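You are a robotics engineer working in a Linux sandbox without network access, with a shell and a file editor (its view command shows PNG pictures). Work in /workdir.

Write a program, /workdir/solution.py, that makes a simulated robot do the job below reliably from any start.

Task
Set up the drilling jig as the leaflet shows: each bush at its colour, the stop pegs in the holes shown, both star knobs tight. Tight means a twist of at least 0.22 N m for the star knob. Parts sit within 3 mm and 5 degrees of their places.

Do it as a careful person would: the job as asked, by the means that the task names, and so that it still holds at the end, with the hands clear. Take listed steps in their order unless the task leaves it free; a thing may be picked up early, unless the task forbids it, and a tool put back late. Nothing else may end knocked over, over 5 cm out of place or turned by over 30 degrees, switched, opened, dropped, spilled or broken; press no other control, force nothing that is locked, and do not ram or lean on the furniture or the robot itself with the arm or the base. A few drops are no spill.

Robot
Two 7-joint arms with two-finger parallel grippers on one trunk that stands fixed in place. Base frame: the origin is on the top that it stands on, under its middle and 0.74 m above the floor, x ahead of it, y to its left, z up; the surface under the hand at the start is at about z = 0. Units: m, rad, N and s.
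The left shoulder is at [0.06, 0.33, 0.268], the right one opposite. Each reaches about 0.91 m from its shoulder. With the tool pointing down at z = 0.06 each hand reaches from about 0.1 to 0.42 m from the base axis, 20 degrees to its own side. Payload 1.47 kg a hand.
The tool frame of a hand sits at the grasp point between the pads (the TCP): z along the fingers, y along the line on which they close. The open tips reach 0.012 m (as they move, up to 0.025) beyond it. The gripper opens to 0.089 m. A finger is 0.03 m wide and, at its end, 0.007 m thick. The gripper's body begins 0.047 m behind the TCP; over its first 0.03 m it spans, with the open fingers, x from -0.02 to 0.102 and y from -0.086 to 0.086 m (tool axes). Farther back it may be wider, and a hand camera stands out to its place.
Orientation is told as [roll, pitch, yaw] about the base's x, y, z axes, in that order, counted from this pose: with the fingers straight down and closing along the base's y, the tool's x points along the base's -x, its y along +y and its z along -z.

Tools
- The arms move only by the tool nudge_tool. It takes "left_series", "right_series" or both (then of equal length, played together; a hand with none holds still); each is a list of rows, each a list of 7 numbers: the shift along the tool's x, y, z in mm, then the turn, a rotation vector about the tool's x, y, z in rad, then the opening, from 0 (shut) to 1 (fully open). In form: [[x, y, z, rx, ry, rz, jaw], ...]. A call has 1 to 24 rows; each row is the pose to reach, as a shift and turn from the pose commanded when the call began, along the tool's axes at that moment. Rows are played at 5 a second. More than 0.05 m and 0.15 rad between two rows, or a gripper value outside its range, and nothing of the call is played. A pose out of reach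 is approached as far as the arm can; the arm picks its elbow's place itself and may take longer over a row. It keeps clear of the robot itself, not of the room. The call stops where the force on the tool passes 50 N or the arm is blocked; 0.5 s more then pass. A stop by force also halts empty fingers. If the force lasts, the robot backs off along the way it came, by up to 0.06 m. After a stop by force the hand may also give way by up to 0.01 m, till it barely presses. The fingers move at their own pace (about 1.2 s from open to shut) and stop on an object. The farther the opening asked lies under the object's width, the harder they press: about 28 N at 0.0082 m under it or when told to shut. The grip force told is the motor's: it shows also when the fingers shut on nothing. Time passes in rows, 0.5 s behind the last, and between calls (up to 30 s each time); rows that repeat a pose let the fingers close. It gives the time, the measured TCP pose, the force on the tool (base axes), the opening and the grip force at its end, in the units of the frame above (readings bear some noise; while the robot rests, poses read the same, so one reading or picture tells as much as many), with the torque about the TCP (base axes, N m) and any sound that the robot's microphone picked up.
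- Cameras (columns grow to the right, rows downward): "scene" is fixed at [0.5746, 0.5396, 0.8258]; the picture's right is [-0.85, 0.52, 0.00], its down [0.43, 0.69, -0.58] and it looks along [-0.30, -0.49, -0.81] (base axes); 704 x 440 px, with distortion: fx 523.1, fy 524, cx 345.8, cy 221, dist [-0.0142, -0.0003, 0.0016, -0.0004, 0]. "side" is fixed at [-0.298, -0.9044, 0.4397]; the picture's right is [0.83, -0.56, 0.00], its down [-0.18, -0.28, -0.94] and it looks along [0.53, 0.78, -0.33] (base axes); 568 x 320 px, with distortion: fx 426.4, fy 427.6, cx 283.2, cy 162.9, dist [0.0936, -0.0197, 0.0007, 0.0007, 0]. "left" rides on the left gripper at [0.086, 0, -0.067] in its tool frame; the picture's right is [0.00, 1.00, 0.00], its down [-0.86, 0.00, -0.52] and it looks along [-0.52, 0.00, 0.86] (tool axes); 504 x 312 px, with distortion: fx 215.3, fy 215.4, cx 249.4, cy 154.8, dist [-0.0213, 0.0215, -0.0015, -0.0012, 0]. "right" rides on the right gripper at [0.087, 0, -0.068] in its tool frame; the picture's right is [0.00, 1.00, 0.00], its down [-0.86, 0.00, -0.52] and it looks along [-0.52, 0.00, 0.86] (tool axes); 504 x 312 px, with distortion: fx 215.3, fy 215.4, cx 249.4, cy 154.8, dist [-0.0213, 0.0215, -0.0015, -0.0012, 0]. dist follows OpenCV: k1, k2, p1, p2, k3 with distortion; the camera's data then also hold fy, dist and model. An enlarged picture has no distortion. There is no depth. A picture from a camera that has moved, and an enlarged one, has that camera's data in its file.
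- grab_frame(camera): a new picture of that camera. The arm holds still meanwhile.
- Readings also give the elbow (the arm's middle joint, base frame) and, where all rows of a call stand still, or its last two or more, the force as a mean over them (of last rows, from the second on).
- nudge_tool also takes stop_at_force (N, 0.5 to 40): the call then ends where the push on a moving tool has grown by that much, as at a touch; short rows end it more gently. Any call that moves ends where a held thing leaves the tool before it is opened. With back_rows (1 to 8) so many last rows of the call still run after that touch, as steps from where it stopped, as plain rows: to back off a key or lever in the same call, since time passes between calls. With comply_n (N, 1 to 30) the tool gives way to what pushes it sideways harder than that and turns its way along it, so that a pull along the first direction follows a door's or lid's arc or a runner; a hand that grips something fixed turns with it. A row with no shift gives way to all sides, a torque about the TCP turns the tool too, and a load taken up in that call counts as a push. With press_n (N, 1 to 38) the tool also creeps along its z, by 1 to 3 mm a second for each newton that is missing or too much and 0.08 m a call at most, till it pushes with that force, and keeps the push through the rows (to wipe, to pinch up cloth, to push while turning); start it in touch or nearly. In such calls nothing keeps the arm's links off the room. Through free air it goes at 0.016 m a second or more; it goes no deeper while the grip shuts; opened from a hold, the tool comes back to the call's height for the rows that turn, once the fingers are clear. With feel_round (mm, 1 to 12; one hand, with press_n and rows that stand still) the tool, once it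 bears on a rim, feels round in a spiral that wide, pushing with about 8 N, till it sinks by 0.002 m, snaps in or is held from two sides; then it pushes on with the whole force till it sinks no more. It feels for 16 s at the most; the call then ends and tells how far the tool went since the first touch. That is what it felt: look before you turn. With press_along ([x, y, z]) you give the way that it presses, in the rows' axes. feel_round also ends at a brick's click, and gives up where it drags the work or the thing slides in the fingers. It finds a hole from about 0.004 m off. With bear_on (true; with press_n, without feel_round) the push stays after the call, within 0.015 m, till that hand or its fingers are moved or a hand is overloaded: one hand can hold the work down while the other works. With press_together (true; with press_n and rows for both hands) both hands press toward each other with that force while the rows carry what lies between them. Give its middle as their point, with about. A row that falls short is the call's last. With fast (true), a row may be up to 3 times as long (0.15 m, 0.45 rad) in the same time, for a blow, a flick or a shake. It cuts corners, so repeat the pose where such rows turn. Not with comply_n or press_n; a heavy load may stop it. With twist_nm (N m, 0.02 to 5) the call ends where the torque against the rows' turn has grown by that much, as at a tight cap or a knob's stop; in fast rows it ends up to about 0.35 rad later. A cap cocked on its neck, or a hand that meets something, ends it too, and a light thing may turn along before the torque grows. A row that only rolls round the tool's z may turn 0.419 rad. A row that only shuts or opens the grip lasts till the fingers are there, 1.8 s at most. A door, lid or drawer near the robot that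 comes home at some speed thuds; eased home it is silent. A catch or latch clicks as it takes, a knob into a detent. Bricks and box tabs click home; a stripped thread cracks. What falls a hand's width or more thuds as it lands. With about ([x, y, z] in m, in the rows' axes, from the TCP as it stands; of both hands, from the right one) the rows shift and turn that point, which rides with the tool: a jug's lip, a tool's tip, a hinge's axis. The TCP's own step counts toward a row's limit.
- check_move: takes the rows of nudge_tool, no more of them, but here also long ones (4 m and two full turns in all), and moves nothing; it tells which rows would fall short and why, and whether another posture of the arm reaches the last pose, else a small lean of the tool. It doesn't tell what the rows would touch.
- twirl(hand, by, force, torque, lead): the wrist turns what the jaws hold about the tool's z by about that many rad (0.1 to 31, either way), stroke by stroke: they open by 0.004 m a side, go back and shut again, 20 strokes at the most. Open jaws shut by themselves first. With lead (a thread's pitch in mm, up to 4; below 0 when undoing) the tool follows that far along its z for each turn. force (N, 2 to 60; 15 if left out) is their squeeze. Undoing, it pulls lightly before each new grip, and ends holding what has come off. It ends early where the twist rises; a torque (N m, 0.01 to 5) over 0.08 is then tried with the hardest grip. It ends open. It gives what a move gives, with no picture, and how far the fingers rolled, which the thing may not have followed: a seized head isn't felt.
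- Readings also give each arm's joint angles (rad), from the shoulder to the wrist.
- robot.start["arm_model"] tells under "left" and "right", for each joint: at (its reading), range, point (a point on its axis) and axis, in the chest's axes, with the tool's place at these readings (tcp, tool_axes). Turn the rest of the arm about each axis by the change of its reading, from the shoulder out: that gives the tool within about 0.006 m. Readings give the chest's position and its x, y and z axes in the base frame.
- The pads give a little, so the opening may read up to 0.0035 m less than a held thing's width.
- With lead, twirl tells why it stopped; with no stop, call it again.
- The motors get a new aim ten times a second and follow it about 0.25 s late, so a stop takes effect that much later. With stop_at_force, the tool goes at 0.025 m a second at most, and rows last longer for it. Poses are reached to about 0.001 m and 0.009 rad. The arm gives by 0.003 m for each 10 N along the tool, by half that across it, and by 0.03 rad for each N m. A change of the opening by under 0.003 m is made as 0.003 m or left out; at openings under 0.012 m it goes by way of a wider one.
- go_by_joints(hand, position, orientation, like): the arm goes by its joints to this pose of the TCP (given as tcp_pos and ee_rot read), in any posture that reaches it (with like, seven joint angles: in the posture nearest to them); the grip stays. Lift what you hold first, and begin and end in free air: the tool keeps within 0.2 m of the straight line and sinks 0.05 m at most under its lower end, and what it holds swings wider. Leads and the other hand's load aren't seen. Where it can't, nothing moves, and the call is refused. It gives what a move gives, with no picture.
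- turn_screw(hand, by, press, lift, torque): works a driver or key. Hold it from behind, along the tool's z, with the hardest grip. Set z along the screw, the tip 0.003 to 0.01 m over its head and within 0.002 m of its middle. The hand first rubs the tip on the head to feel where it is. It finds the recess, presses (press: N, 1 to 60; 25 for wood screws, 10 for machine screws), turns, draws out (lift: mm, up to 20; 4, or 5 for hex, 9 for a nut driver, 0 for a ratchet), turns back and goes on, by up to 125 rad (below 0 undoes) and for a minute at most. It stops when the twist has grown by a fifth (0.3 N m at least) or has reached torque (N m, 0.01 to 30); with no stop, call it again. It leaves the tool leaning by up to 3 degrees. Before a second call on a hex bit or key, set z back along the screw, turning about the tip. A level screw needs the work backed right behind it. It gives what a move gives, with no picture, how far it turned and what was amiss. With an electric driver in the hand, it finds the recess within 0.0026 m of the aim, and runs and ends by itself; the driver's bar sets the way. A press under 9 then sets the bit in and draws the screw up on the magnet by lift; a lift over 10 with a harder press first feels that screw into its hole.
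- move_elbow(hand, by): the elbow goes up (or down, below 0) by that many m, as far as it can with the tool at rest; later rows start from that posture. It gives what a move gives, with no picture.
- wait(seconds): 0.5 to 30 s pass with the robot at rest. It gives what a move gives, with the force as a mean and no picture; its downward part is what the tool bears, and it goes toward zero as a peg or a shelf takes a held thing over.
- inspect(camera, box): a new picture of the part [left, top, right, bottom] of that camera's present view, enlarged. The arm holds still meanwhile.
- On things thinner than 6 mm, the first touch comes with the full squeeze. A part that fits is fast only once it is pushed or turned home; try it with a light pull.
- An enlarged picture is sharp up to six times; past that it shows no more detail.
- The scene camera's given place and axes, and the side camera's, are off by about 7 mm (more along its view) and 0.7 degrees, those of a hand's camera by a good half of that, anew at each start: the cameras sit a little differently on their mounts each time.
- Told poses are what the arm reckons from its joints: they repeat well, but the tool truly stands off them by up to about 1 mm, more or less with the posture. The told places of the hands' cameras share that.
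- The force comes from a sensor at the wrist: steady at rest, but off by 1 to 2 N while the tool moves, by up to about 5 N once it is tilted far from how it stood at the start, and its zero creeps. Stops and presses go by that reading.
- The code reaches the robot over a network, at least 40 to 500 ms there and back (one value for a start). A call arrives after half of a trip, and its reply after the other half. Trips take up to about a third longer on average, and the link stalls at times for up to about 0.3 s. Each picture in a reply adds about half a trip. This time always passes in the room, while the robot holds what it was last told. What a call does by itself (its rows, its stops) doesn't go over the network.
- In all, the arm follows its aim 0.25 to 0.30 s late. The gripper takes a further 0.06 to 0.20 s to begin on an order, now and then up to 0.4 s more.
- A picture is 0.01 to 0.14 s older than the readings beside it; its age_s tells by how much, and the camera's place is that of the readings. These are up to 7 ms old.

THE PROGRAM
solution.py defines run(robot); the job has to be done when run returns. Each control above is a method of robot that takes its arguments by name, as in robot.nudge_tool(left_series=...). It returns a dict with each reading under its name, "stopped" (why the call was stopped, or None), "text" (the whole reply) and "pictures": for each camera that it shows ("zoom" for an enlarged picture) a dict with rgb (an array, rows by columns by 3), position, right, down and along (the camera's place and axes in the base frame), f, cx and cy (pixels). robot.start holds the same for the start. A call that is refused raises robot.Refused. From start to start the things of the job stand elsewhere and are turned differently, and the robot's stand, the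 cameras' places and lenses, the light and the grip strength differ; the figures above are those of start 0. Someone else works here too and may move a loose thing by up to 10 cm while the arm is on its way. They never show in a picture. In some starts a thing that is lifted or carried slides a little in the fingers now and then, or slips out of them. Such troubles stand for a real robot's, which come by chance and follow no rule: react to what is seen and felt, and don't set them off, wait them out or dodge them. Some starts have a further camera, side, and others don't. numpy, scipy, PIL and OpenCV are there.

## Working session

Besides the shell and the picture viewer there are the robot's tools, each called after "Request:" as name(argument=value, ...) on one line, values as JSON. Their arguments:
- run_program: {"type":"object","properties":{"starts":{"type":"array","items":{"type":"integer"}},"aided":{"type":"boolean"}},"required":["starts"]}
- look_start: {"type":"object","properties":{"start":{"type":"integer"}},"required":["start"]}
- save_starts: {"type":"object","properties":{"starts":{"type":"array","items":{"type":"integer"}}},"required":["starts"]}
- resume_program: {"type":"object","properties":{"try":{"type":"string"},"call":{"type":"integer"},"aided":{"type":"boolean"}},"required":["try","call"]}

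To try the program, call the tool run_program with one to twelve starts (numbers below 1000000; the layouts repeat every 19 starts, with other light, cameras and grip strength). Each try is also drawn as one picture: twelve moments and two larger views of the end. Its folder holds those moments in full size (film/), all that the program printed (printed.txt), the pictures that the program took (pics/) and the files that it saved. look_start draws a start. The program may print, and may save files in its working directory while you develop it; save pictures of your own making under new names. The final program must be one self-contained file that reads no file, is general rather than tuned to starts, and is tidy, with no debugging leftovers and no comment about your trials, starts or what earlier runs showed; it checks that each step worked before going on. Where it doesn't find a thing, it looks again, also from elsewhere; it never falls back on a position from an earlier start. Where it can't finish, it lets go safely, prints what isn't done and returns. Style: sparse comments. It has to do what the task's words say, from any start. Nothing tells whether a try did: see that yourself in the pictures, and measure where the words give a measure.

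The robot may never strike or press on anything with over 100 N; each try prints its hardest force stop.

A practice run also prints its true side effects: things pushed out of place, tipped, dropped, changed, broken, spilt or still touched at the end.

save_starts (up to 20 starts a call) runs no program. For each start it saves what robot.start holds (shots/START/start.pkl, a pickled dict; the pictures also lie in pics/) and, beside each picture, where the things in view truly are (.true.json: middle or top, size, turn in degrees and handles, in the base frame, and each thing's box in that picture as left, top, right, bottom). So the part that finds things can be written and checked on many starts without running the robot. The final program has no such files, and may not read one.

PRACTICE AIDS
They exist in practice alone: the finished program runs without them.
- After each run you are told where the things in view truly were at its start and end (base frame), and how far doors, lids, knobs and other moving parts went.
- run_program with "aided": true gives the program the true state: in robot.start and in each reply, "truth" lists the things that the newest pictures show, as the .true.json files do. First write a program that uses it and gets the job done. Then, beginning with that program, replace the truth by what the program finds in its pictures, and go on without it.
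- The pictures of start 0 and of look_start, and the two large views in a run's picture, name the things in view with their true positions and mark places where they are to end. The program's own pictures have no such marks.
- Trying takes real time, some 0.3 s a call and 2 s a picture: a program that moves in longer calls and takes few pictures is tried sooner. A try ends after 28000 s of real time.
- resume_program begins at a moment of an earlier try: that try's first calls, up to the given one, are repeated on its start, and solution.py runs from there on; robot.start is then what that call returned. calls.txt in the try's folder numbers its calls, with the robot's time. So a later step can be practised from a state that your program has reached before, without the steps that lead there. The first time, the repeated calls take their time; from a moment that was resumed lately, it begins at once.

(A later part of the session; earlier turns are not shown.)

View /workdir/runs/032_start238/film.png

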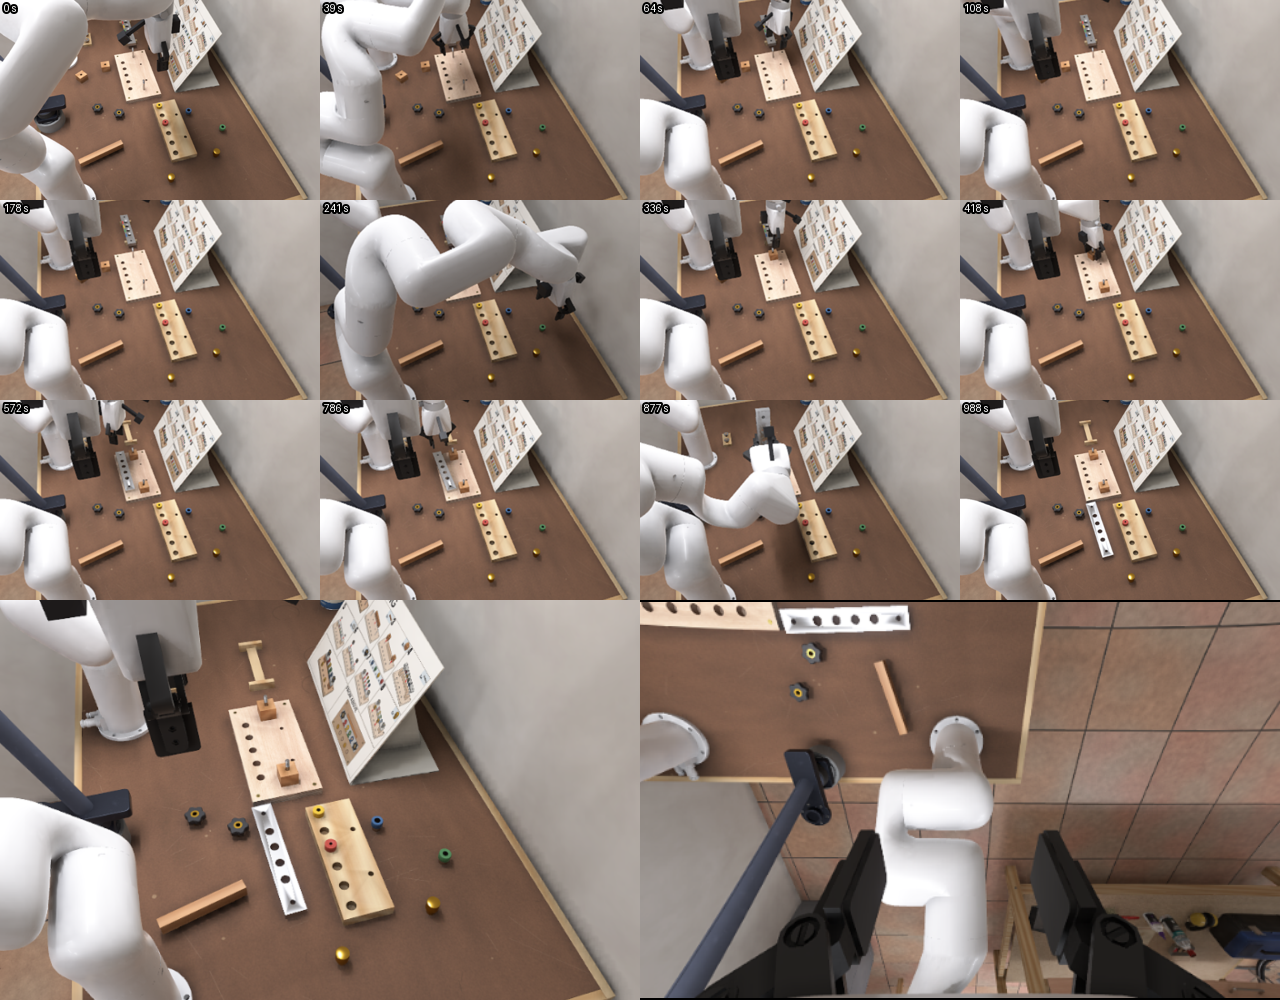

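```bash
cd /workdir && sed -n 700,746p runs/032_start238/log.txt | cut -c1-210; tail -32 runs/032_start238/log.txt | cut -c1-210; grep -a -c "refused" runs/0[23]*/log.txt | grep -v ":0"
```

```text
>> set down [0.202 0.511 0.137]
   #439 l nudge_tool 1.5s t=813.7 2  p [305.5 196.3  45. ] F [ 0.3 -0.3  0.5] gap 44.5 
   #440 l nudge_tool 1.1s t=815.8 3 {'stop_at_force': 6} p [305.1 196.1  75.2] F [ 0.3 -0.1  0.1] gap 44.5 
   #441 l nudge_tool 0.7s t=817.0 2  p [304.5 196.3 165.1] F [ 0.2 -0.4  0.5] gap 44.5 
   #442 l nudge_tool 0.8s t=818.6 2  p [304.7 196.1 165.1] F [ 0.2 -0.3  0.3] gap 68.5 
STEP bar (10, 0, 48) 10
plans bar 94 3.96 l g0.22 lean3.14 gap52 r0.280 tw2.1 | 4.09 r g0.12 lean3.14 gap52 r0.537 tw0.6 | 4.38 r g0.22 lean3.14 gap52 r0.580 tw-2.6
   #443 l go_by_joints 3.1s t=825.0 0  p [305.4 195.9 164.6] F [ 0.2 -0.4  0.6] gap 68.5 q [ 0.5  -0.61  0.    2.77  0.    0.98  2.14] 
   #445 l nudge_tool 0.6s t=826.5 2  p [305.3 195.8 164.6] F [ 0.3 -0.4  0.5] gap 72.3 
   #446 l picture 99 pick.look_again zoom 1.0
again bar 0.94 [-0.214  0.57   0.   ] 0.3
marks ('red', 'blue', 'yellow', 'green') 0.01 0.0
   #447 l nudge_tool 3.1s t=832.9 13 {'stop_at_force': 5} p [305.  196.2  44.6] F [ 0.6 -0.2  0.6] gap 52.5 
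   #448 l nudge_tool 2.2s t=834.8 2  p [304.6 196.3  44.7] F [-0.1 -0.5  0.2] gap 38.1 
   #449 l picture 100 pick.note_hold zoom 1.0
hold bar 0.91 0.94 [-0.383 -0.428 -0.038] [ 0.066 -0.04   0.049]
   #451 l nudge_tool 3.0s t=838.4 5 {'stop_at_force': 35} p [304.9 196.7  95.2] F [-0.1 -0.5 -2.9] gap 38.1 
   #452 l nudge_tool 1.3s t=839.8 3  p [305.1 196.8 134.8] F [ 0.5 -0.4 -3.1] gap 38.1 
   #453 l go_by_joints 3.3s t=843.2 0  p [298.3  13.1 274.7] F [ 1.1  1.7 -0.2] gap 38.1 q [ 0.36 -0.4  -0.01  2.88  1.85  1.35  0.68] 
   #454 r go_by_joints 3.1s t=846.8 0  p [ 301.6 -105.3  324.8] F [ 1.8  0.1 -0.1] gap 88.8 q [-0.1  -0.61 -0.01  2.89  1.49  1.66 -2.24] 
   #456 r nudge_tool 1.3s t=848.7 2  p [ 301.4 -105.1  324.8] F [ 1.7  0.1 -0.1] gap 68.0 
   #457 l picture 101 hand_over.has_slid zoom 1.0
worth 129.2 129.2 0.93 0.93
held bar 0.93 [-0.013 -0.031 -0.051] [ 0.133 -0.165  0.06 ] across 0.06 along -0.02
   #458 l picture 102 advance.hand_over zoom 1.0
   #459 r picture 103 advance.hand_over zoom 1.1
meeting 0.78 [0.26  0.801 0.024] [ 0.03   0.012 -1.848]
marks ('red', 'yellow', 'green', 'blue') 0.64 0.16
   #460 r nudge_tool 3.3s t=855.4 9 {'stop_at_force': 5} p [299.7 -23.6 324.6] F [ 1.7  0.1 -0.3] gap 49.9 
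   #461 r nudge_tool 1.6s t=857.2 2  p [299.3 -23.9 324.8] F [ 0.3 -0.2  0.8] gap 38.4 
   #462 l nudge_tool 1.4s t=858.9 2  p [298.8  12.8 274.9] F [1.2 1.9 3. ] gap 49.6 
   #463 l nudge_tool 3.3s t=862.9 8 {'stop_at_force': 8} p [298.9  92.4 274.3] F [1.3 1.5 2.8] gap 49.6 
   #464 r picture 104 hand_over.note_hold zoom 1.0
hold bar 0.73 0.75 [-1.25  -0.087 -0.018] [-0.241 -0.323  0.304]
   #465 l go_by_joints 2.5s t=866.1 0  p [199.6 330.  559.8] F [ 0.1 -0.4  0.7] gap 49.6 q [ 0.   -0.7  -0.    1.57  0.    2.27  0.01] 
   !! refused go_by_joints go_by_joints was refused: it found no way there; nothing moved
   !! refused go_by_joints go_by_joints was refused: it found no way there; nothing moved
   !! refused go_by_joints go_by_joints was refused: it found no way there; nothing moved
   !! refused go_by_joints go_by_joints was refused: it found no way there; nothing moved
   !! refused go_by_joints go_by_joints was refused: it found no way there; nothing moved
   !! refused go_by_joints go_by_joints was refused: it found no way there; nothing moved
   !! refused go_by_joints go_by_joints was refused: it found no way there; nothing moved
   !! refused go_by_joints go_by_joints was refused: it found no way there; nothing moved
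   !! refused go_by_joints go_by_joints was refused: it found no way there; nothing moved
TROUBLE there is no place to set the guide bar down
   #466 l wait 1.1s t=872.2 0 {'seconds': 0.7} p [199.8 330.1 559.8] F [ 0.2 -0.5  0.7] gap 49.6 
   #467 l nudge_tool 1.0s t=873.4 2  p [199.8 330.1 559.8] F [ 0.2 -0.4  0.7] gap 49.6 
   #500 r wait 1.1s t=954.6 0 {'seconds': 0.7} p [299.5 -24.3 319.6] F [ 1.5  0.1 -0.4] gap 38.1 
   #501 r nudge_tool 0.9s t=955.8 2  p [299.5 -24.1 319. ] F [ 1.7  0.  -0.3] gap 38.1 
STEP bar (10, 0, 48) 19
   !! refused go_by_joints go_by_joints was refused: it found no way there; nothing moved
   !! refused go_by_joints go_by_joints was refused: it found no way there; nothing moved
   !! refused go_by_joints go_by_joints was refused: it found no way there; nothing moved
   !! refused go_by_joints go_by_joints was refused: it found no way there; nothing moved
   !! refused go_by_joints go_by_joints was refused: it found no way there; nothing moved
   !! refused go_by_joints go_by_joints was refused: it found no way there; nothing moved
   !! refused go_by_joints go_by_joints was refused: it found no way there; nothing moved
   !! refused go_by_joints go_by_joints was refused: it found no way there; nothing moved
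TROUBLE there is no place to set the guide bar down
   #502 l wait 1.1s t=961.5 0 {'seconds': 0.7} p [199.7 330.1 559.8] F [ 0.2 -0.5  0.6] gap 49.6 
   #503 l nudge_tool 1.0s t=962.7 2  p [199.7 330.1 559.8] F [ 0.2 -0.5  0.5] gap 49.6 
   #504 r wait 1.1s t=964.2 0 {'seconds': 0.7} p [299.5 -24.1 319. ] F [ 1.6 -0.1 -0.4] gap 38.1 
   #505 r nudge_tool 0.9s t=965.4 2  p [299.4 -24.3 318.5] F [ 1.6  0.2 -0.3] gap 38.1 
STOPPED the guide bar could not be put in its place
   !! refused go_by_joints go_by_joints was refused: it found no way there; nothing moved
   !! refused go_by_joints go_by_joints was refused: it found no way there; nothing moved
   !! refused go_by_joints go_by_joints was refused: it found no way there; nothing moved
   !! refused go_by_joints go_by_joints was refused: it found no way there; nothing moved
   !! refused go_by_joints go_by_joints was refused: it found no way there; nothing moved
   !! refused go_by_joints go_by_joints was refused: it found no way there; nothing moved
   !! refused go_by_joints go_by_joints was refused: it found no way there; nothing moved
   !! refused go_by_joints go_by_joints was refused: it found no way there; nothing moved
   #506 r nudge_tool 7.2s t=977.4 24 {'stop_at_force': 3} p [299.9 -23.7 146.3] F [ 1.4  0.1 -0.5] gap 38.1 stopped in row 19 (right hand): touch [line]
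   #507 r nudge_tool 1.3s t=978.8 2  p [299.8 -23.7 146.3] F [ 1.1 -0.3 -0.6] gap 44.8 
   #508 r nudge_tool 1.5s t=980.8 3 {'stop_at_force': 6} p [298.1 -54.8 146.3] F [ 1.3  0.3 -0.4] gap 44.8 
   #509 r nudge_tool 1.0s t=982.0 2  p [ 296.1 -144.   146.1] F [ 1.5 -0.6 -1.2] gap 44.5 
   #510 r nudge_tool 1.2s t=983.7 2  p [ 295.3 -145.3  146.2] F [ 1.7 -3.2  0.4] gap 67.5 
   #511 r go_by_joints 2.7s t=988.1 0  p [ 199.7 -330.3  560.5] F [-0.4  0.3 -1.1] gap 67.5 q [-0.   -0.7   0.    1.56  0.    2.27 -0.  ] 
real time 1131.4534075260162 cpu 175.823033447
runs/020_start119/log.txt:1
runs/021_start141/log.txt:3
runs/022_start155/log.txt:5
runs/022_start158/log.txt:1
runs/022_start163/log.txt:35
runs/022_start168/log.txt:6
runs/022_start169/log.txt:4
runs/024_start176/log.txt:1
runs/024_start179/log.txt:2
runs/024_start180/log.txt:1
runs/024_start189/log.txt:16
runs/025_start195/log.txt:1
runs/025_start196/log.txt:1
runs/026_start191/log.txt:1
runs/026_start199/log.txt:2
runs/027_start238/log.txt:1
runs/028_start252/log.txt:1
runs/028_start255/log.txt:4
runs/031_start273/log.txt:1
runs/032_start238/log.txt:96
runs/032_start286/log.txt:1
runs/032_start290/log.txt:3
```

```bash
cd /workdir && wc -l src/*.py && cat mk
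```

```text
    13 src/00_head.py
   113 src/10_geom.py
   125 src/12_solids.py
   180 src/14_parts.py
    55 src/20_chain.py
   192 src/22_arm.py
   164 src/24_room.py
    98 src/30_fit.py
   171 src/32_find.py
   336 src/40_eyes.py
   235 src/50_grips.py
   214 src/52_hands.py
   232 src/54_fitter.py
   174 src/60_job.py
  2302 total
#!/bin/bash
cd /workdir
python3 - "$@" <<'PY'
import sys,glob
parts=[open(f).read().strip('\n') for f in sorted(glob.glob('src/*.py'))]
open('lib.py','w').write('\n\n\n'.join(parts)+'\n')
parts+=[open(f).read().strip('\n') for f in sys.argv[1:]]
open('solution.py','w').write('\n\n\n'.join(parts)+'\n')
PY
python3 -m py_compile solution.py && wc -l solution.py
shots now in shots.seq (seq.shots(run)); 4 starts run in parallel in 30 min; tm.py = time per step
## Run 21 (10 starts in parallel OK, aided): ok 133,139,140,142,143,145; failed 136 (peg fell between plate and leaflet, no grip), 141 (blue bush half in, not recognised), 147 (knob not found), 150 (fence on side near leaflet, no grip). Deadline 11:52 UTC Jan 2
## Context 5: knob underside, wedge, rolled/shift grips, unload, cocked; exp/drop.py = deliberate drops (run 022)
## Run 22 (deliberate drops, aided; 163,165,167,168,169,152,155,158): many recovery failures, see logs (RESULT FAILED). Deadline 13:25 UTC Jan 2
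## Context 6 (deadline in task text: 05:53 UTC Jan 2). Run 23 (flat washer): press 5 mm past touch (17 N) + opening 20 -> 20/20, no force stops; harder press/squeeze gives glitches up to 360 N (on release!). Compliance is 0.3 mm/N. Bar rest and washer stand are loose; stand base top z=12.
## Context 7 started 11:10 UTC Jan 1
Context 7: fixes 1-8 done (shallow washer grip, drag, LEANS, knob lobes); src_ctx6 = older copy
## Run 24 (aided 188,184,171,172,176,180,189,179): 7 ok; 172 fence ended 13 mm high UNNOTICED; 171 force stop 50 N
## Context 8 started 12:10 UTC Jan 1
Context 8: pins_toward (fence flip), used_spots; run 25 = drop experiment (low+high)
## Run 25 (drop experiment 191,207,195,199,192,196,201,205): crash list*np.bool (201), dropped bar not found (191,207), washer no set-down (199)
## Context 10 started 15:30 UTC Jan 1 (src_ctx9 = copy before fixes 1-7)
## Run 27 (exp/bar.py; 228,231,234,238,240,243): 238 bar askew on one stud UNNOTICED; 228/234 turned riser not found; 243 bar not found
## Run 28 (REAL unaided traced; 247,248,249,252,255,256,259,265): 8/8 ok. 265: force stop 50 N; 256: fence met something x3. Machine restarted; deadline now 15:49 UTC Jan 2
## Context 11 started 18:45 UTC Jan 1
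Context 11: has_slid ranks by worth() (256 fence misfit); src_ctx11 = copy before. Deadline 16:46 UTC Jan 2
## Run 31 (REAL unaided traced; 269,270,272,273,276,277,279,280): 8/8 ok
## Run 32 (exp/bar.py aided; 228,234,238,243,283,286,290,294): 7/8; 238 no set-down place. MUST run a real build after this
```

```bash
cd /workdir && cat src/60_job.py
```

```text
# ---------------------------------------------------------------- the job

ATTEMPTS = 20


class Job:
    def __init__(self, robot):
        self.room = Room(robot)
        self.eyes = Eyes(self.room)
        self.hands = Fitter(self.room, self.eyes)
        self.lost_at = self.at_hand = None
        self.left_to_do, self.misses, self.jolted = ['everything'], 0, False

    def look_round(self):
        """Finds the jig and the parts and reads the leaflet. Returns the steps: (kind, kind of its base, seat in mm)."""
        room, eyes = self.room, self.eyes
        for arm in room.arms:
            arm.follow([shifted(arm.T, Z * max(0.0, 0.37 - arm.T[2, 3]))])
        for arm in room.arms:
            room.park(arm)
        eyes.find_plate()
        eyes.find_leaflet()
        for arm in room.arms[::-1]:
            eyes.learn_camera(arm)
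        eyes.find_leaflet()
        pegs = eyes.read_leaflet()
        eyes.take_stock()
        log('STOCK', pegs, eyes.missing()); compare(room, room.arms[0].robot.start)
        if not room.all_of('bar'):
            raise Trouble('the guide bar was not found')
        steps = [('fence', 'plate', (32, 0, 5))] + [('riser', 'plate', (*stud, PLATE_TOP)) for stud in STUDS]
        steps += [('bar', 'plate', (10, 0, 48))] + [('washer', 'plate', (*stud, BAR_TOP)) for stud in STUDS]
        steps += [('knob', 'plate', (*stud, BAR_TOP + 2.5)) for stud in STUDS]
        steps += [(colour, 'bar', (*hole, 0.5)) for colour, hole in zip(room.all_of('bar')[0].marks, BUSH_HOLES)]
        return steps + [('peg', 'plate', (*hole, 4)) for hole in pegs]

    def loose(self, kind, goal, failures):
        """A part of this kind that is not in the jig yet."""
        room = self.room
        for afresh in (False, True):
            if afresh:
                room.things = [t for t in room.things if t.fitted or t is room.plate]
            if kind in self.eyes.missing():
                self.eyes.take_stock(self.lost_at)
            things = [t for t in room.all_of(kind) if not t.fitted]
            if things:
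                return sorted(things, key=lambda t: np.linalg.norm(t.middle - goal[:3, 3]))[failures // 5 % len(things)]
        raise DeadEnd(f'a {NAMES[kind]} was not found')

    def holder(self):
        return next((arm for arm in self.room.arms if arm.held), None)

    def is_home(self, base, goal):
        thing = self.at_hand
        return np.linalg.norm((thing.T - goal)[:2, 3]) < 0.015 and self.hands.settle(None, thing, base, goal)

    def mend_risers(self, bar):
        """Sets anew any riser that a falling part has turned. False if the bar lies in the way of that."""
        plate, risers = self.room.plate, self.room.all_of('riser')
        if clearance(bar.solids()[0].surface(0.01), [riser.solids()[0] for riser in risers]) < 0.02:
            return False
        for stud in STUDS:
            goal = plate.T @ pose(np.array([*stud, PLATE_TOP]) * MM)
            riser = min(self.room.all_of('riser'), key=lambda t: between(t.T, goal)[0])
            if not self.hands.settle(None, riser, plate, goal):
                riser.fitted = False
                self.do('riser', 'plate', (*stud, PLATE_TOP))
        self.at_hand, self.jolted = bar, False
        return True

    def advance(self, kind, base, seat, attempt, failures):
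        """Takes a step as far as it goes in one go. True once the part sits in its place."""
        hands, goal, arm = self.hands, base.T @ seat, self.holder()
        regrip = arm is not None and (failures % 3 == 0 or arm.held is not self.at_hand)
        if arm is None:
            if self.at_hand and self.at_hand.doubtful:
                if self.is_home(base, goal):
                    return True
                self.room.things.remove(self.at_hand)
                self.lost_at, self.at_hand, self.jolted = self.at_hand.middle, None, True
            self.at_hand = self.loose(kind, goal, failures)
            if self.is_home(base, goal):
                return True
            if self.misses >= (2 if self.at_hand.kind == 'washer' or tilt_of(self.at_hand.T) > 0.1 else 3):
                self.misses -= 1
                if hands.clear_beside(self.at_hand, goal):
                    return False
                self.misses = 0
                if hands.drag(self.at_hand):
                    raise Trouble(f'the {NAMES[kind]} had to be drawn into the open')
            if kind == 'bar' and self.jolted and attempt < ATTEMPTS / 2:
                regrip = not self.mend_risers(self.at_hand)
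            arm = hands.pick(self.at_hand, goal, 0.25 * max(failures - 1, attempt - 3, 0))
            if arm is None:
                return False
            self.misses = 0
        regrip |= arm.grip in SHIFTS[kind]
        if lean_of(arm.grasp) > 1.1 and not regrip:
            arm = hands.hand_over(arm)
        seen = None if regrip else hands.bring(arm, base, seat)
        if seen is None:
            hands.set_down(arm, goal)
            return False
        hands.insert(arm, seen)
        if not hands.settle(arm, self.at_hand, base, goal):
            self.at_hand.tight = False
            raise Trouble(f'the {NAMES[kind]} does not sit in its place')
        return True

    def recover(self, touched):
        """Draws the hands back. A part that will not come along is let go."""
        for arm in self.room.arms:
            arm.call('wait', seconds=0.7)
            self.hands.relax(arm)
            if arm.held and arm.is_empty:
                self.hands.release(arm, arm.T @ arm.grasp)
            if arm.T[2, 3] > 0.16:
                continue
            up = arm.raised(0.075)
            if arm.follow([up], step=0.01, stop_at_force=25 if arm.held else 10):
                self.hands.relax(arm)
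                if arm.held:
                    self.hands.release(arm, arm.T @ arm.grasp)
                else:
                    arm.set_gap(arm.gap + 0.008)
                arm.follow([up], step=0.01, stop_at_force=10)
        if touched and self.at_hand and not self.holder():
            self.at_hand.doubtful = True

    def do(self, kind, base_kind, place):
        base, seat, failures = self.room.all_of(base_kind)[0], pose(np.array(place) * MM), 0
        self.at_hand, self.misses, self.hands.planner.used_spots = None, 0, []
        for attempt in range(ATTEMPTS):
            log('STEP', kind, place, attempt)
            try:
                if self.advance(kind, base, seat, attempt, failures):
                    self.at_hand.fitted = True
                    return
            except DeadEnd:
                raise
            except Exception as trouble:
                print(f'Trying again: {trouble}.'); log('TROUBLE', trouble)
                failures += 1
                self.misses += isinstance(trouble, Cornered)
                self.recover(not isinstance(trouble, Unreached))
        raise DeadEnd(f'the {NAMES[kind]} could not be put in its place')

    def work(self):
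        steps = self.look_round()
        for done, step in enumerate(steps):
            self.left_to_do = [NAMES[kind] for kind, _, _ in steps[done:]]
            self.do(*step)
        self.left_to_do = []

    def clear_hands(self):
        arm = self.holder()
        if arm:
            try:
                self.hands.set_down(arm)
            except Trouble:
                if arm.held:
                    self.hands.lower_and_let_go(arm)
        for arm in self.room.arms:
            self.room.park(arm)


def run(robot):
    job = Job(robot)
    for part in (job.work, job.clear_hands):
        try:
            part()
        except Exception as trouble:
            print(f'Stopped: {trouble}.'); log('STOPPED', trouble)
    print('Not done: ' + ', '.join(job.left_to_do) if job.left_to_do else 'The jig is set up.')
```

```bash
cd /workdir && cat src/22_arm.py src/24_room.py
```

```text
# ---------------------------------------------------------------- moving and looking

class Trouble(Exception):
    """A step that did not work."""


class Refusal(Trouble):
    """A call that the robot would not make; nothing has moved."""


class Cornered(Trouble):
    """A part that the fingers cannot get hold of where it lies."""


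class Unreached(Cornered):
    """A part that no grip fits; it has not been touched."""


class DeadEnd(Trouble):
    """A step that no further attempt will mend."""


def subdivide(start, poses, step=0.045, swing=0.135):
    out = []
    for end in poses:
        distance, angle = between(start, end)
        n = max(1, int(np.ceil(max(distance / step, angle / swing))))
        out += [blend(start, end, (i + 1) / n) for i in range(n)]
        start = end
    return out


class Arm:
    def __init__(self, robot, state, side):
        self.robot, self.state, self.side = robot, state, side
        chest = pose(state['chest position'], np.array(state['chest axes']).T)
        self.chain = Chain(state['arm_model'][side], chest)
        self.base = self.chain.base
        self.lens = state['pictures'][side]
        self.camera = inv(self.T) @ View(self.lens).told
        self.mount, self.offset, self.hue = np.eye(4), np.zeros(3), None
        self.opening, self.shallow = FULL_GAP, False
        self.held = self.grip = self.grasp = self.width = self.bias = self.origin = self.plate = None
        self.aim = self.T

    @property
    def T(self):
        angles = self.state[self.side + '_ee_rot']
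        return pose(self.state[self.side + '_tcp_pos'], Rotation.from_euler('xyz', angles).as_matrix() @ DOWN)

    @property
    def q(self):
        return np.array(self.state[self.side + '_joint angles'])

    @property
    def gap(self):
        return self.state[self.side + '_finger_gap']

    @property
    def force(self):
        return np.array(self.state[self.side + '_contact_force'])

    @property
    def torque(self):
        return np.array(self.state[self.side + '_ft_torque'])

    @property
    def is_empty(self):
        return self.gap < self.width - (3 if self.shallow else 5) * MM

    def call(self, name, **arguments):
        try:
            reply = getattr(self.robot, name)(**arguments)
        except self.robot.Refused as refusal:
            raise Refusal(f'{name} was refused: {refusal}')
        self.state.update({k: v for k, v in reply.items() if k != 'pictures'})
        return reply

    def rows(self, poses):
        back, jaw = inv(self.aim), float(np.clip(self.opening / FULL_GAP, 0, 1))
        steps = [back @ T for T in poses]
        return {self.side + '_series': [[*map(float, D[:3, 3] / MM), *map(float, turn_of(D[:3, :3])), jaw] for D in steps]}

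    def aimed_at(self, T, reply):
        """Keeps track of the commanded pose, which rows start from."""
        distance, angle = between(T, self.T)
        loaded = np.linalg.norm(self.force) > 3
        if "row's line" in reply['text'] and between(self.aim, T)[0] > 1e-5:
            way = T[:3, 3] - self.aim[:3, 3]
            T = blend(self.aim, T, (self.T - self.aim)[:3, 3] @ way / (way @ way))
            distance, angle = between(T, self.T)
        lost = not loaded and (distance > 2.5 * MM or angle > 0.02)
        self.aim = self.T if lost or 'now the measured one' in reply['text'] else T

    def nudge(self, poses, **options):
        reply = self.call('nudge_tool', **self.rows(poses), **options)
        self.aimed_at(poses[-1], reply)
        return reply

    def follow(self, poses, step=0.045, swing=0.135, **options):
        """Goes through the poses on straight lines. Returns why it was stopped, or None."""
        rest = subdivide(self.aim, poses, step, swing)
        while rest:
            n = max(1, min(next((i for i, T in enumerate(rest) if between(self.aim, T)[1] > 2.9), 24), 24))
            stopped = self.nudge(rest[:n], **options)['stopped']
            rest = rest[n:]
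            if stopped or (rest and between(self.aim, rest[0])[0] > step + 0.02):
                return stopped or 'fell short'
            rest = subdivide(self.aim, rest[:1], step + 0.004, swing + 0.01) + rest[1:]
        return None

    def set_gap(self, gap):
        self.opening = min(gap, FULL_GAP)
        self.nudge([self.aim] * 2)

    def reaches(self, poses):
        """Asks the robot whether it can follow these poses from where it stands."""
        try:
            return 'fall short' not in self.call('check_move', **self.rows(poses))['text']
        except Refusal:
            return False

    def raised(self, by):
        """A higher pose within reach: straight up or, near the arm's own base, back along the tool or outward."""
        ways = Z, -self.aim[:3, 2], Z + unit((self.aim[:3, 3] - self.base) * [1, 1, 0])
        poses = [shifted(self.aim, way * by / way[2]) for way in ways if way[2] > 0.4]
        return next((T for T in poses if self.reaches([T])), poses[0])

    def go_by_joints(self, T, q):
        angles = Rotation.from_matrix(T[:3, :3] @ DOWN).as_euler('xyz')
        reply = self.call('go_by_joints', hand=self.side, position=T[:3, 3].tolist(), orientation=angles.tolist(),
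                          like=[float(a) for a in q])
        self.aimed_at(T, reply)
        return reply['stopped']

    def polar(self, T):
        """A pose as seen from the arm's base: heading, radius, height, lean (2) and twist (0: camera outward)."""
        x, y, z = T[:3, 3] - self.base
        heading = np.arctan2(y, x)
        R = turn(-Z * heading) @ T[:3, :3]
        lean = unit(np.cross(-Z, R[:, 2])) * np.arccos(np.clip(-R[2, 2], -1, 1))
        return np.array([heading, np.hypot(x, y), z, *lean[:2], yaw_of(turn(-lean) @ R)])

    def from_polar(self, heading, radius, height, lean_x=0.0, lean_y=0.0, twist=0.0):
        R = turn(Z * heading)
        return pose(self.base + R @ [radius, 0, height], R @ turn([lean_x, lean_y, 0]) @ tool_down(np.pi + twist))

    def view_from(self, T):
        """The view that the camera would have at this tool pose."""
        view = View(self.lens, self.mount)
        view.told = T @ self.camera
        return view

    def look(self, points=None, most=6.0):
        """A picture, enlarged round the given points."""
        whole = self.view_from(self.T)
        size = np.array([whole.width, whole.height])
        if points is not None:
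            pixels = np.clip(whole.project(points), 0, size)
            half = size / 2 * np.clip((np.ptp(pixels, axis=0) / size).max(), 1 / most, 1)
            middle = np.clip((pixels.min(0) + pixels.max(0)) / 2, half, size - half)
        if points is None or half[0] > 0.47 * size[0]:
            data = self.call('grab_frame', camera=self.side)['pictures'][self.side]
        else:
            corners = [int(round(v)) for v in (*(middle - half), *(middle + half))]
            data = self.call('inspect', camera=self.side, box=corners)['pictures']['zoom']
        view = View(data, self.mount, self.hue)
        view.told = shifted(view.told, -self.offset)
        view.tool, view.reading = view.told @ inv(self.camera), self.T[:3, 3]
        view.screens = [s.moved(view.tool) for s in finger_solids(self.gap)]
        return view

    def align(self, views):
        """Takes out the fixed step between the told places of camera and tool, found from views at several headings."""
        A = np.vstack([np.hstack([np.eye(3), view.tool[:3, :3]]) for view in views] + [0.1 * np.eye(6)])
        steps = np.concatenate([view.tool[:3, 3] - view.reading for view in views] + [np.zeros(6)])
        fixed, riding = np.linalg.lstsq(A, steps, rcond=None)[0].reshape(2, 3)
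        self.offset, self.camera = self.offset + fixed, shifted(self.camera, riding)
        log('aligned', self.side, fixed * 1e3, riding * 1e3)
        for view in views:
            view.told = shifted(view.told, -fixed)
            view.tool = view.told @ inv(self.camera)

    def links(self, q):
        """Points that lie within 0.05 of the skin of the upper arm, elbow, forearm and wrist."""
        T, p, axes = self.chain.forward(q)
        over = p[6] - 0.11 * T[:3, 2]
        along = unit(axes[4] * np.sign(axes[4] @ (p[4] - p[3])))
        line = [p[1], p[2], p[3], p[4] - 0.28 * along, p[4], over, p[6]]
        wide = [(p[3], axes[3] * 0.065), (p[4] - 0.28 * along, axes[3] * 0.055), (p[4], axes[5] * 0.04)]
        pairs = list(zip(line, line[1:])) + [(c - d, c + d) for c, d in wide]
        return np.vstack([np.linspace(a, b, 5) for a, b in pairs])
# ---------------------------------------------------------------- the room, and ways through it

POLE = [rod(45, (0, 60)), box((-110, 60), (-32, 32), (45, 115)),
        Solid(pose((-0.105, 0, 0.45), turn(Y * -0.27)), (0.024, 0.024, 0.37), True)]
TABLE = box((-2000, 2000), (-2000, 2000), (-500, 0))
# The plate is screwed to the bench, so these are told in its frame: the walls, the corner with the tin, the top.
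WALLS = [box((385, 2000), (-2000, 2000), (0, 2000)), box((-2000, 2000), (675, 2000), (0, 2000)), rod(48, (0, 65), (300, 540))]
BENCH = (-0.38, 0.35), (-0.625, 0.625)


class Room:
    """What is known to stand on the bench, and the two arms."""

    def __init__(self, robot):
        state = dict(robot.start)
        self.arms = [Arm(robot, state, side) for side in ('left', 'right')]
        self.things, self.plate, self.leaflet, self.stands = [], None, None, {}
        self.bases = [s.moved(pose(arm.base)) for arm in self.arms for s in (rod(66, (0, 30)), rod(56, (0, 330)))]

    def other(self, arm):
        return self.arms[arm is self.arms[0]]

    def tall(self):
        """The leaflet and the walls; until they are found, wherever they may be."""
        if self.plate is None:
            return POLE + [box((620, 2000), (-2000, 2000), (0, 2000)), box((-2000, 2000), (500, 2000), (0, 2000)),
                           box((380, 800), (-700, 700), (0, 270))]
        return POLE + self.card() + [s.moved(self.plate.T) for s in WALLS]

    def card(self):
        if self.leaflet is None:
            return [box((110, 400), (-330, 330), (0, 270)).moved(self.plate.T)]
        return [s.moved(self.leaflet) for s in LEAFLET_SOLIDS]

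    def fixtures(self):
        return [s for solids in self.stands.values() for s in solids]

    def solids(self, without=()):
        return [TABLE] + self.tall() + self.fixtures() + self.low(without) + self.bases

    def low(self, without=()):
        held = [arm.held for arm in self.arms]
        return [s for t in self.things if t not in without and t not in held for s in t.solids()]

    def all_of(self, kind):
        return [t for t in self.things if t.kind == kind]

    def hand_points(self, arm, gap=None, load=True):
        points = [HAND_POINTS, finger_points(round((arm.gap if gap is None else gap) / MM))]
        if load and arm.held:
            points += [s.surface(0.008) for s in arm.held.solids(arm.grasp)]
        return np.vstack(points)

    def hand_solids(self, arm):
        own = HAND_BODY + finger_solids(arm.gap) + (arm.held.solids(arm.grasp) if arm.held else [])
        return [s.moved(arm.T) for s in own]

    def bars(self, arm):
        """What the arm's links have to keep away from."""
        return [TABLE] + self.tall() + [s for s in self.bases if s.distance(arm.base) > 0.1]

    def line_is_clear(self, start, end, points, solids):
        least = min(0.01, *(clearance(apply(T, points), solids) - 0.001 for T in (start, end)))
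        return all(clearance(apply(T, points), solids) >= least for T in subdivide(start, [end], 0.015, 0.08))

    def swing_is_clear(self, arm, q0, q1, points, solids):
        """Whether the hand and arm stay in free air, and near the straight line, while the joints go from q0 to q1."""
        steps = np.linspace(q0, q1, int(np.abs(q1 - q0).max() / 0.08) + 3)
        poses = [arm.chain.forward(q)[0] for q in steps]
        path = np.array([T[:3, 3] for T in poses])
        off_line = np.linalg.norm(np.cross(path - path[0], unit(path[-1] - path[0])), axis=1).max()
        if off_line > 0.16 or path[:, 2].min() < min(path[0, 2], path[-1, 2]) - 0.035:
            return False
        tall = self.bars(arm)
        room = min(0.06, *(clearance(arm.links(q)[5:], tall, 0.07) - 0.003 for q in (q0, q1)))
        least = min(0.03, *(clearance(apply(T, points), solids) - 0.004 for T in (poses[0], poses[-1])))
        return least > 0.006 and all(clearance(apply(T, points), solids) >= least for T in poses) \
            and all(clearance(arm.links(q)[5:], tall, 0.07) >= room for q in steps)

    def route(self, arm, goal):
        """Legs (pose, joint angles or None for a straight line) that lead to the goal; None if there is no way."""
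        solids = self.solids() + self.hand_solids(self.other(arm))
        points = self.hand_points(arm, max(arm.gap, arm.opening) if arm.held is None else arm.gap)[::2]
        here, there = arm.polar(arm.T), arm.polar(goal)
        distance, angle = between(arm.T, goal)
        if distance < 0.13 and angle < 0.5 and abs(here[5] - there[5]) < 1 \
                and self.line_is_clear(arm.T, goal, points, solids) and arm.reaches([goal]):
            return [(goal, None)]
        for radius, height in itertools.product((None, 0.3), (0.0, 0.15, 0.22, 0.34, 0.42)):
            up, over = (shifted(T, Z * max(0.0, height - T[2, 3])) for T in (arm.T, goal))
            stops = [over]
            if radius:
                middle = (here + there) / 2
                stops.insert(0, arm.from_polar(middle[0], radius, max(height, middle[2]), twist=middle[5]))
            angles = [arm.chain.solve(up, arm.q)] + [self.posture(arm, T) for T in stops]
            if any(q is None for q in angles) or (not height and min(here[2], there[2]) < 0.11):
                continue
            if (self.line_is_clear(arm.T, up, points, solids) and self.line_is_clear(over, goal, points, solids)
                    and all(self.swing_is_clear(arm, a, b, points, solids) for a, b in zip(angles, angles[1:]))
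                    and (height <= here[2] or arm.reaches([up]))):
                return [(up, None)] * bool(height > here[2]) + list(zip(stops, angles[1:])) \
                    + [(goal, None)] * bool(height > there[2])
        return None

    def travel(self, arm, goal, alone=True):
        """Takes the hand to the goal through free air. False if there is no way."""
        if alone:
            self.park(self.other(arm))
        legs = self.route(arm, goal)
        for T, q in legs or []:
            try:
                stopped = arm.follow([T]) if q is None else arm.go_by_joints(T, q)
            except Refusal:
                return False
            if stopped:
                raise Trouble(f'the {arm.side} arm was stopped on its way: {stopped}')
        return bool(legs) and between(arm.T, goal)[0] < 0.01

    def by_nearness(self, point):
        return sorted(self.arms, key=lambda arm: np.linalg.norm(point - arm.base))

    def park(self, arm):
        rest = arm.from_polar(0.0, 0.14, 0.56)
        if between(arm.T, rest)[0] < 0.01 or self.travel(arm, rest, alone=False):
            return
        arm.follow([arm.raised(max(0.0, 0.38 - arm.T[2, 3]))], step=0.02, stop_at_force=8)
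        if arm.T[2, 3] < 0.3 or arm.go_by_joints(rest, arm.chain.posture(rest)):
            raise Trouble(f'the {arm.side} arm cannot get out of the way')

    def keeps_off_bases(self, arm, T):
        """Whether the robot lets the hand come so near to its two bases."""
        tips = apply(T, OPEN_TIPS)
        own, other = (np.linalg.norm((tips - a.base)[:, :2], axis=1).min() for a in (arm, self.other(arm)))
        wrist = np.linalg.norm((T[:3, 3] - 0.3 * T[:3, 2] - arm.base)[:2])
        return other > 0.15 and (T[2, 3] > 0.4 or (own > 0.083 and wrist > 0.184 - 0.4 * max(T[2, 3] - 0.04, 0)))

    def posture(self, arm, T):
        """A posture for the pose with room to spare at its joints and round its links, or None."""
        q = arm.chain.posture(T) if self.keeps_off_bases(arm, T) else None
        if q is None or (arm.chain.margin(q) < [0.1, 0.03, 0.1, 0.01, 0.1, 0.1, 0.25]).any():
            return None
        return q if clearance(arm.links(q)[5:], self.bars(arm), 0.07) > 0.06 else None

    def in_sight(self, eye, point, solids):
        return not any(s.hides(eye, np.array([point]))[0] for s in solids)

    def vantages(self, arm, point, distance, cost, pitches=(0.0, 0.2, 0.4, 0.54), screened=True):
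        """Tool poses from which the camera sees the point, cheapest first; cost takes the way from point to camera."""
        heading = arm.polar(pose(point))[0]
        solids, points = self.solids(), self.hand_points(arm)[::3]
        screens = (self.tall() if screened else POLE) + self.bases
        options = []
        for twist, pitch in itertools.product(np.linspace(-2.4, 2.4, 13), pitches):
            R = tool_down(heading + np.pi + twist, pitch)
            back = -R @ arm.camera[:3, :3] @ unit([0, -0.12, 1])
            T = pose(point + distance * back - R @ arm.camera[:3, 3], R)
            options.append((cost(back, R) + 0.03 * abs(arm.polar(T)[5] - arm.polar(arm.T)[5]), len(options), T, back))
        for _, _, T, back in sorted(options):
            if (self.in_sight(point + distance * back, point + 0.01 * back, screens)
                    and clearance(apply(T, points), solids) > 0.025 and self.posture(arm, T) is not None):
                yield T

    def go_to_see(self, arm, point, distance, cost=lambda back, R: 1 - back[2], **options):
        return any(self.travel(arm, T) for T in itertools.islice(self.vantages(arm, point, distance, cost, **options), 5))
```

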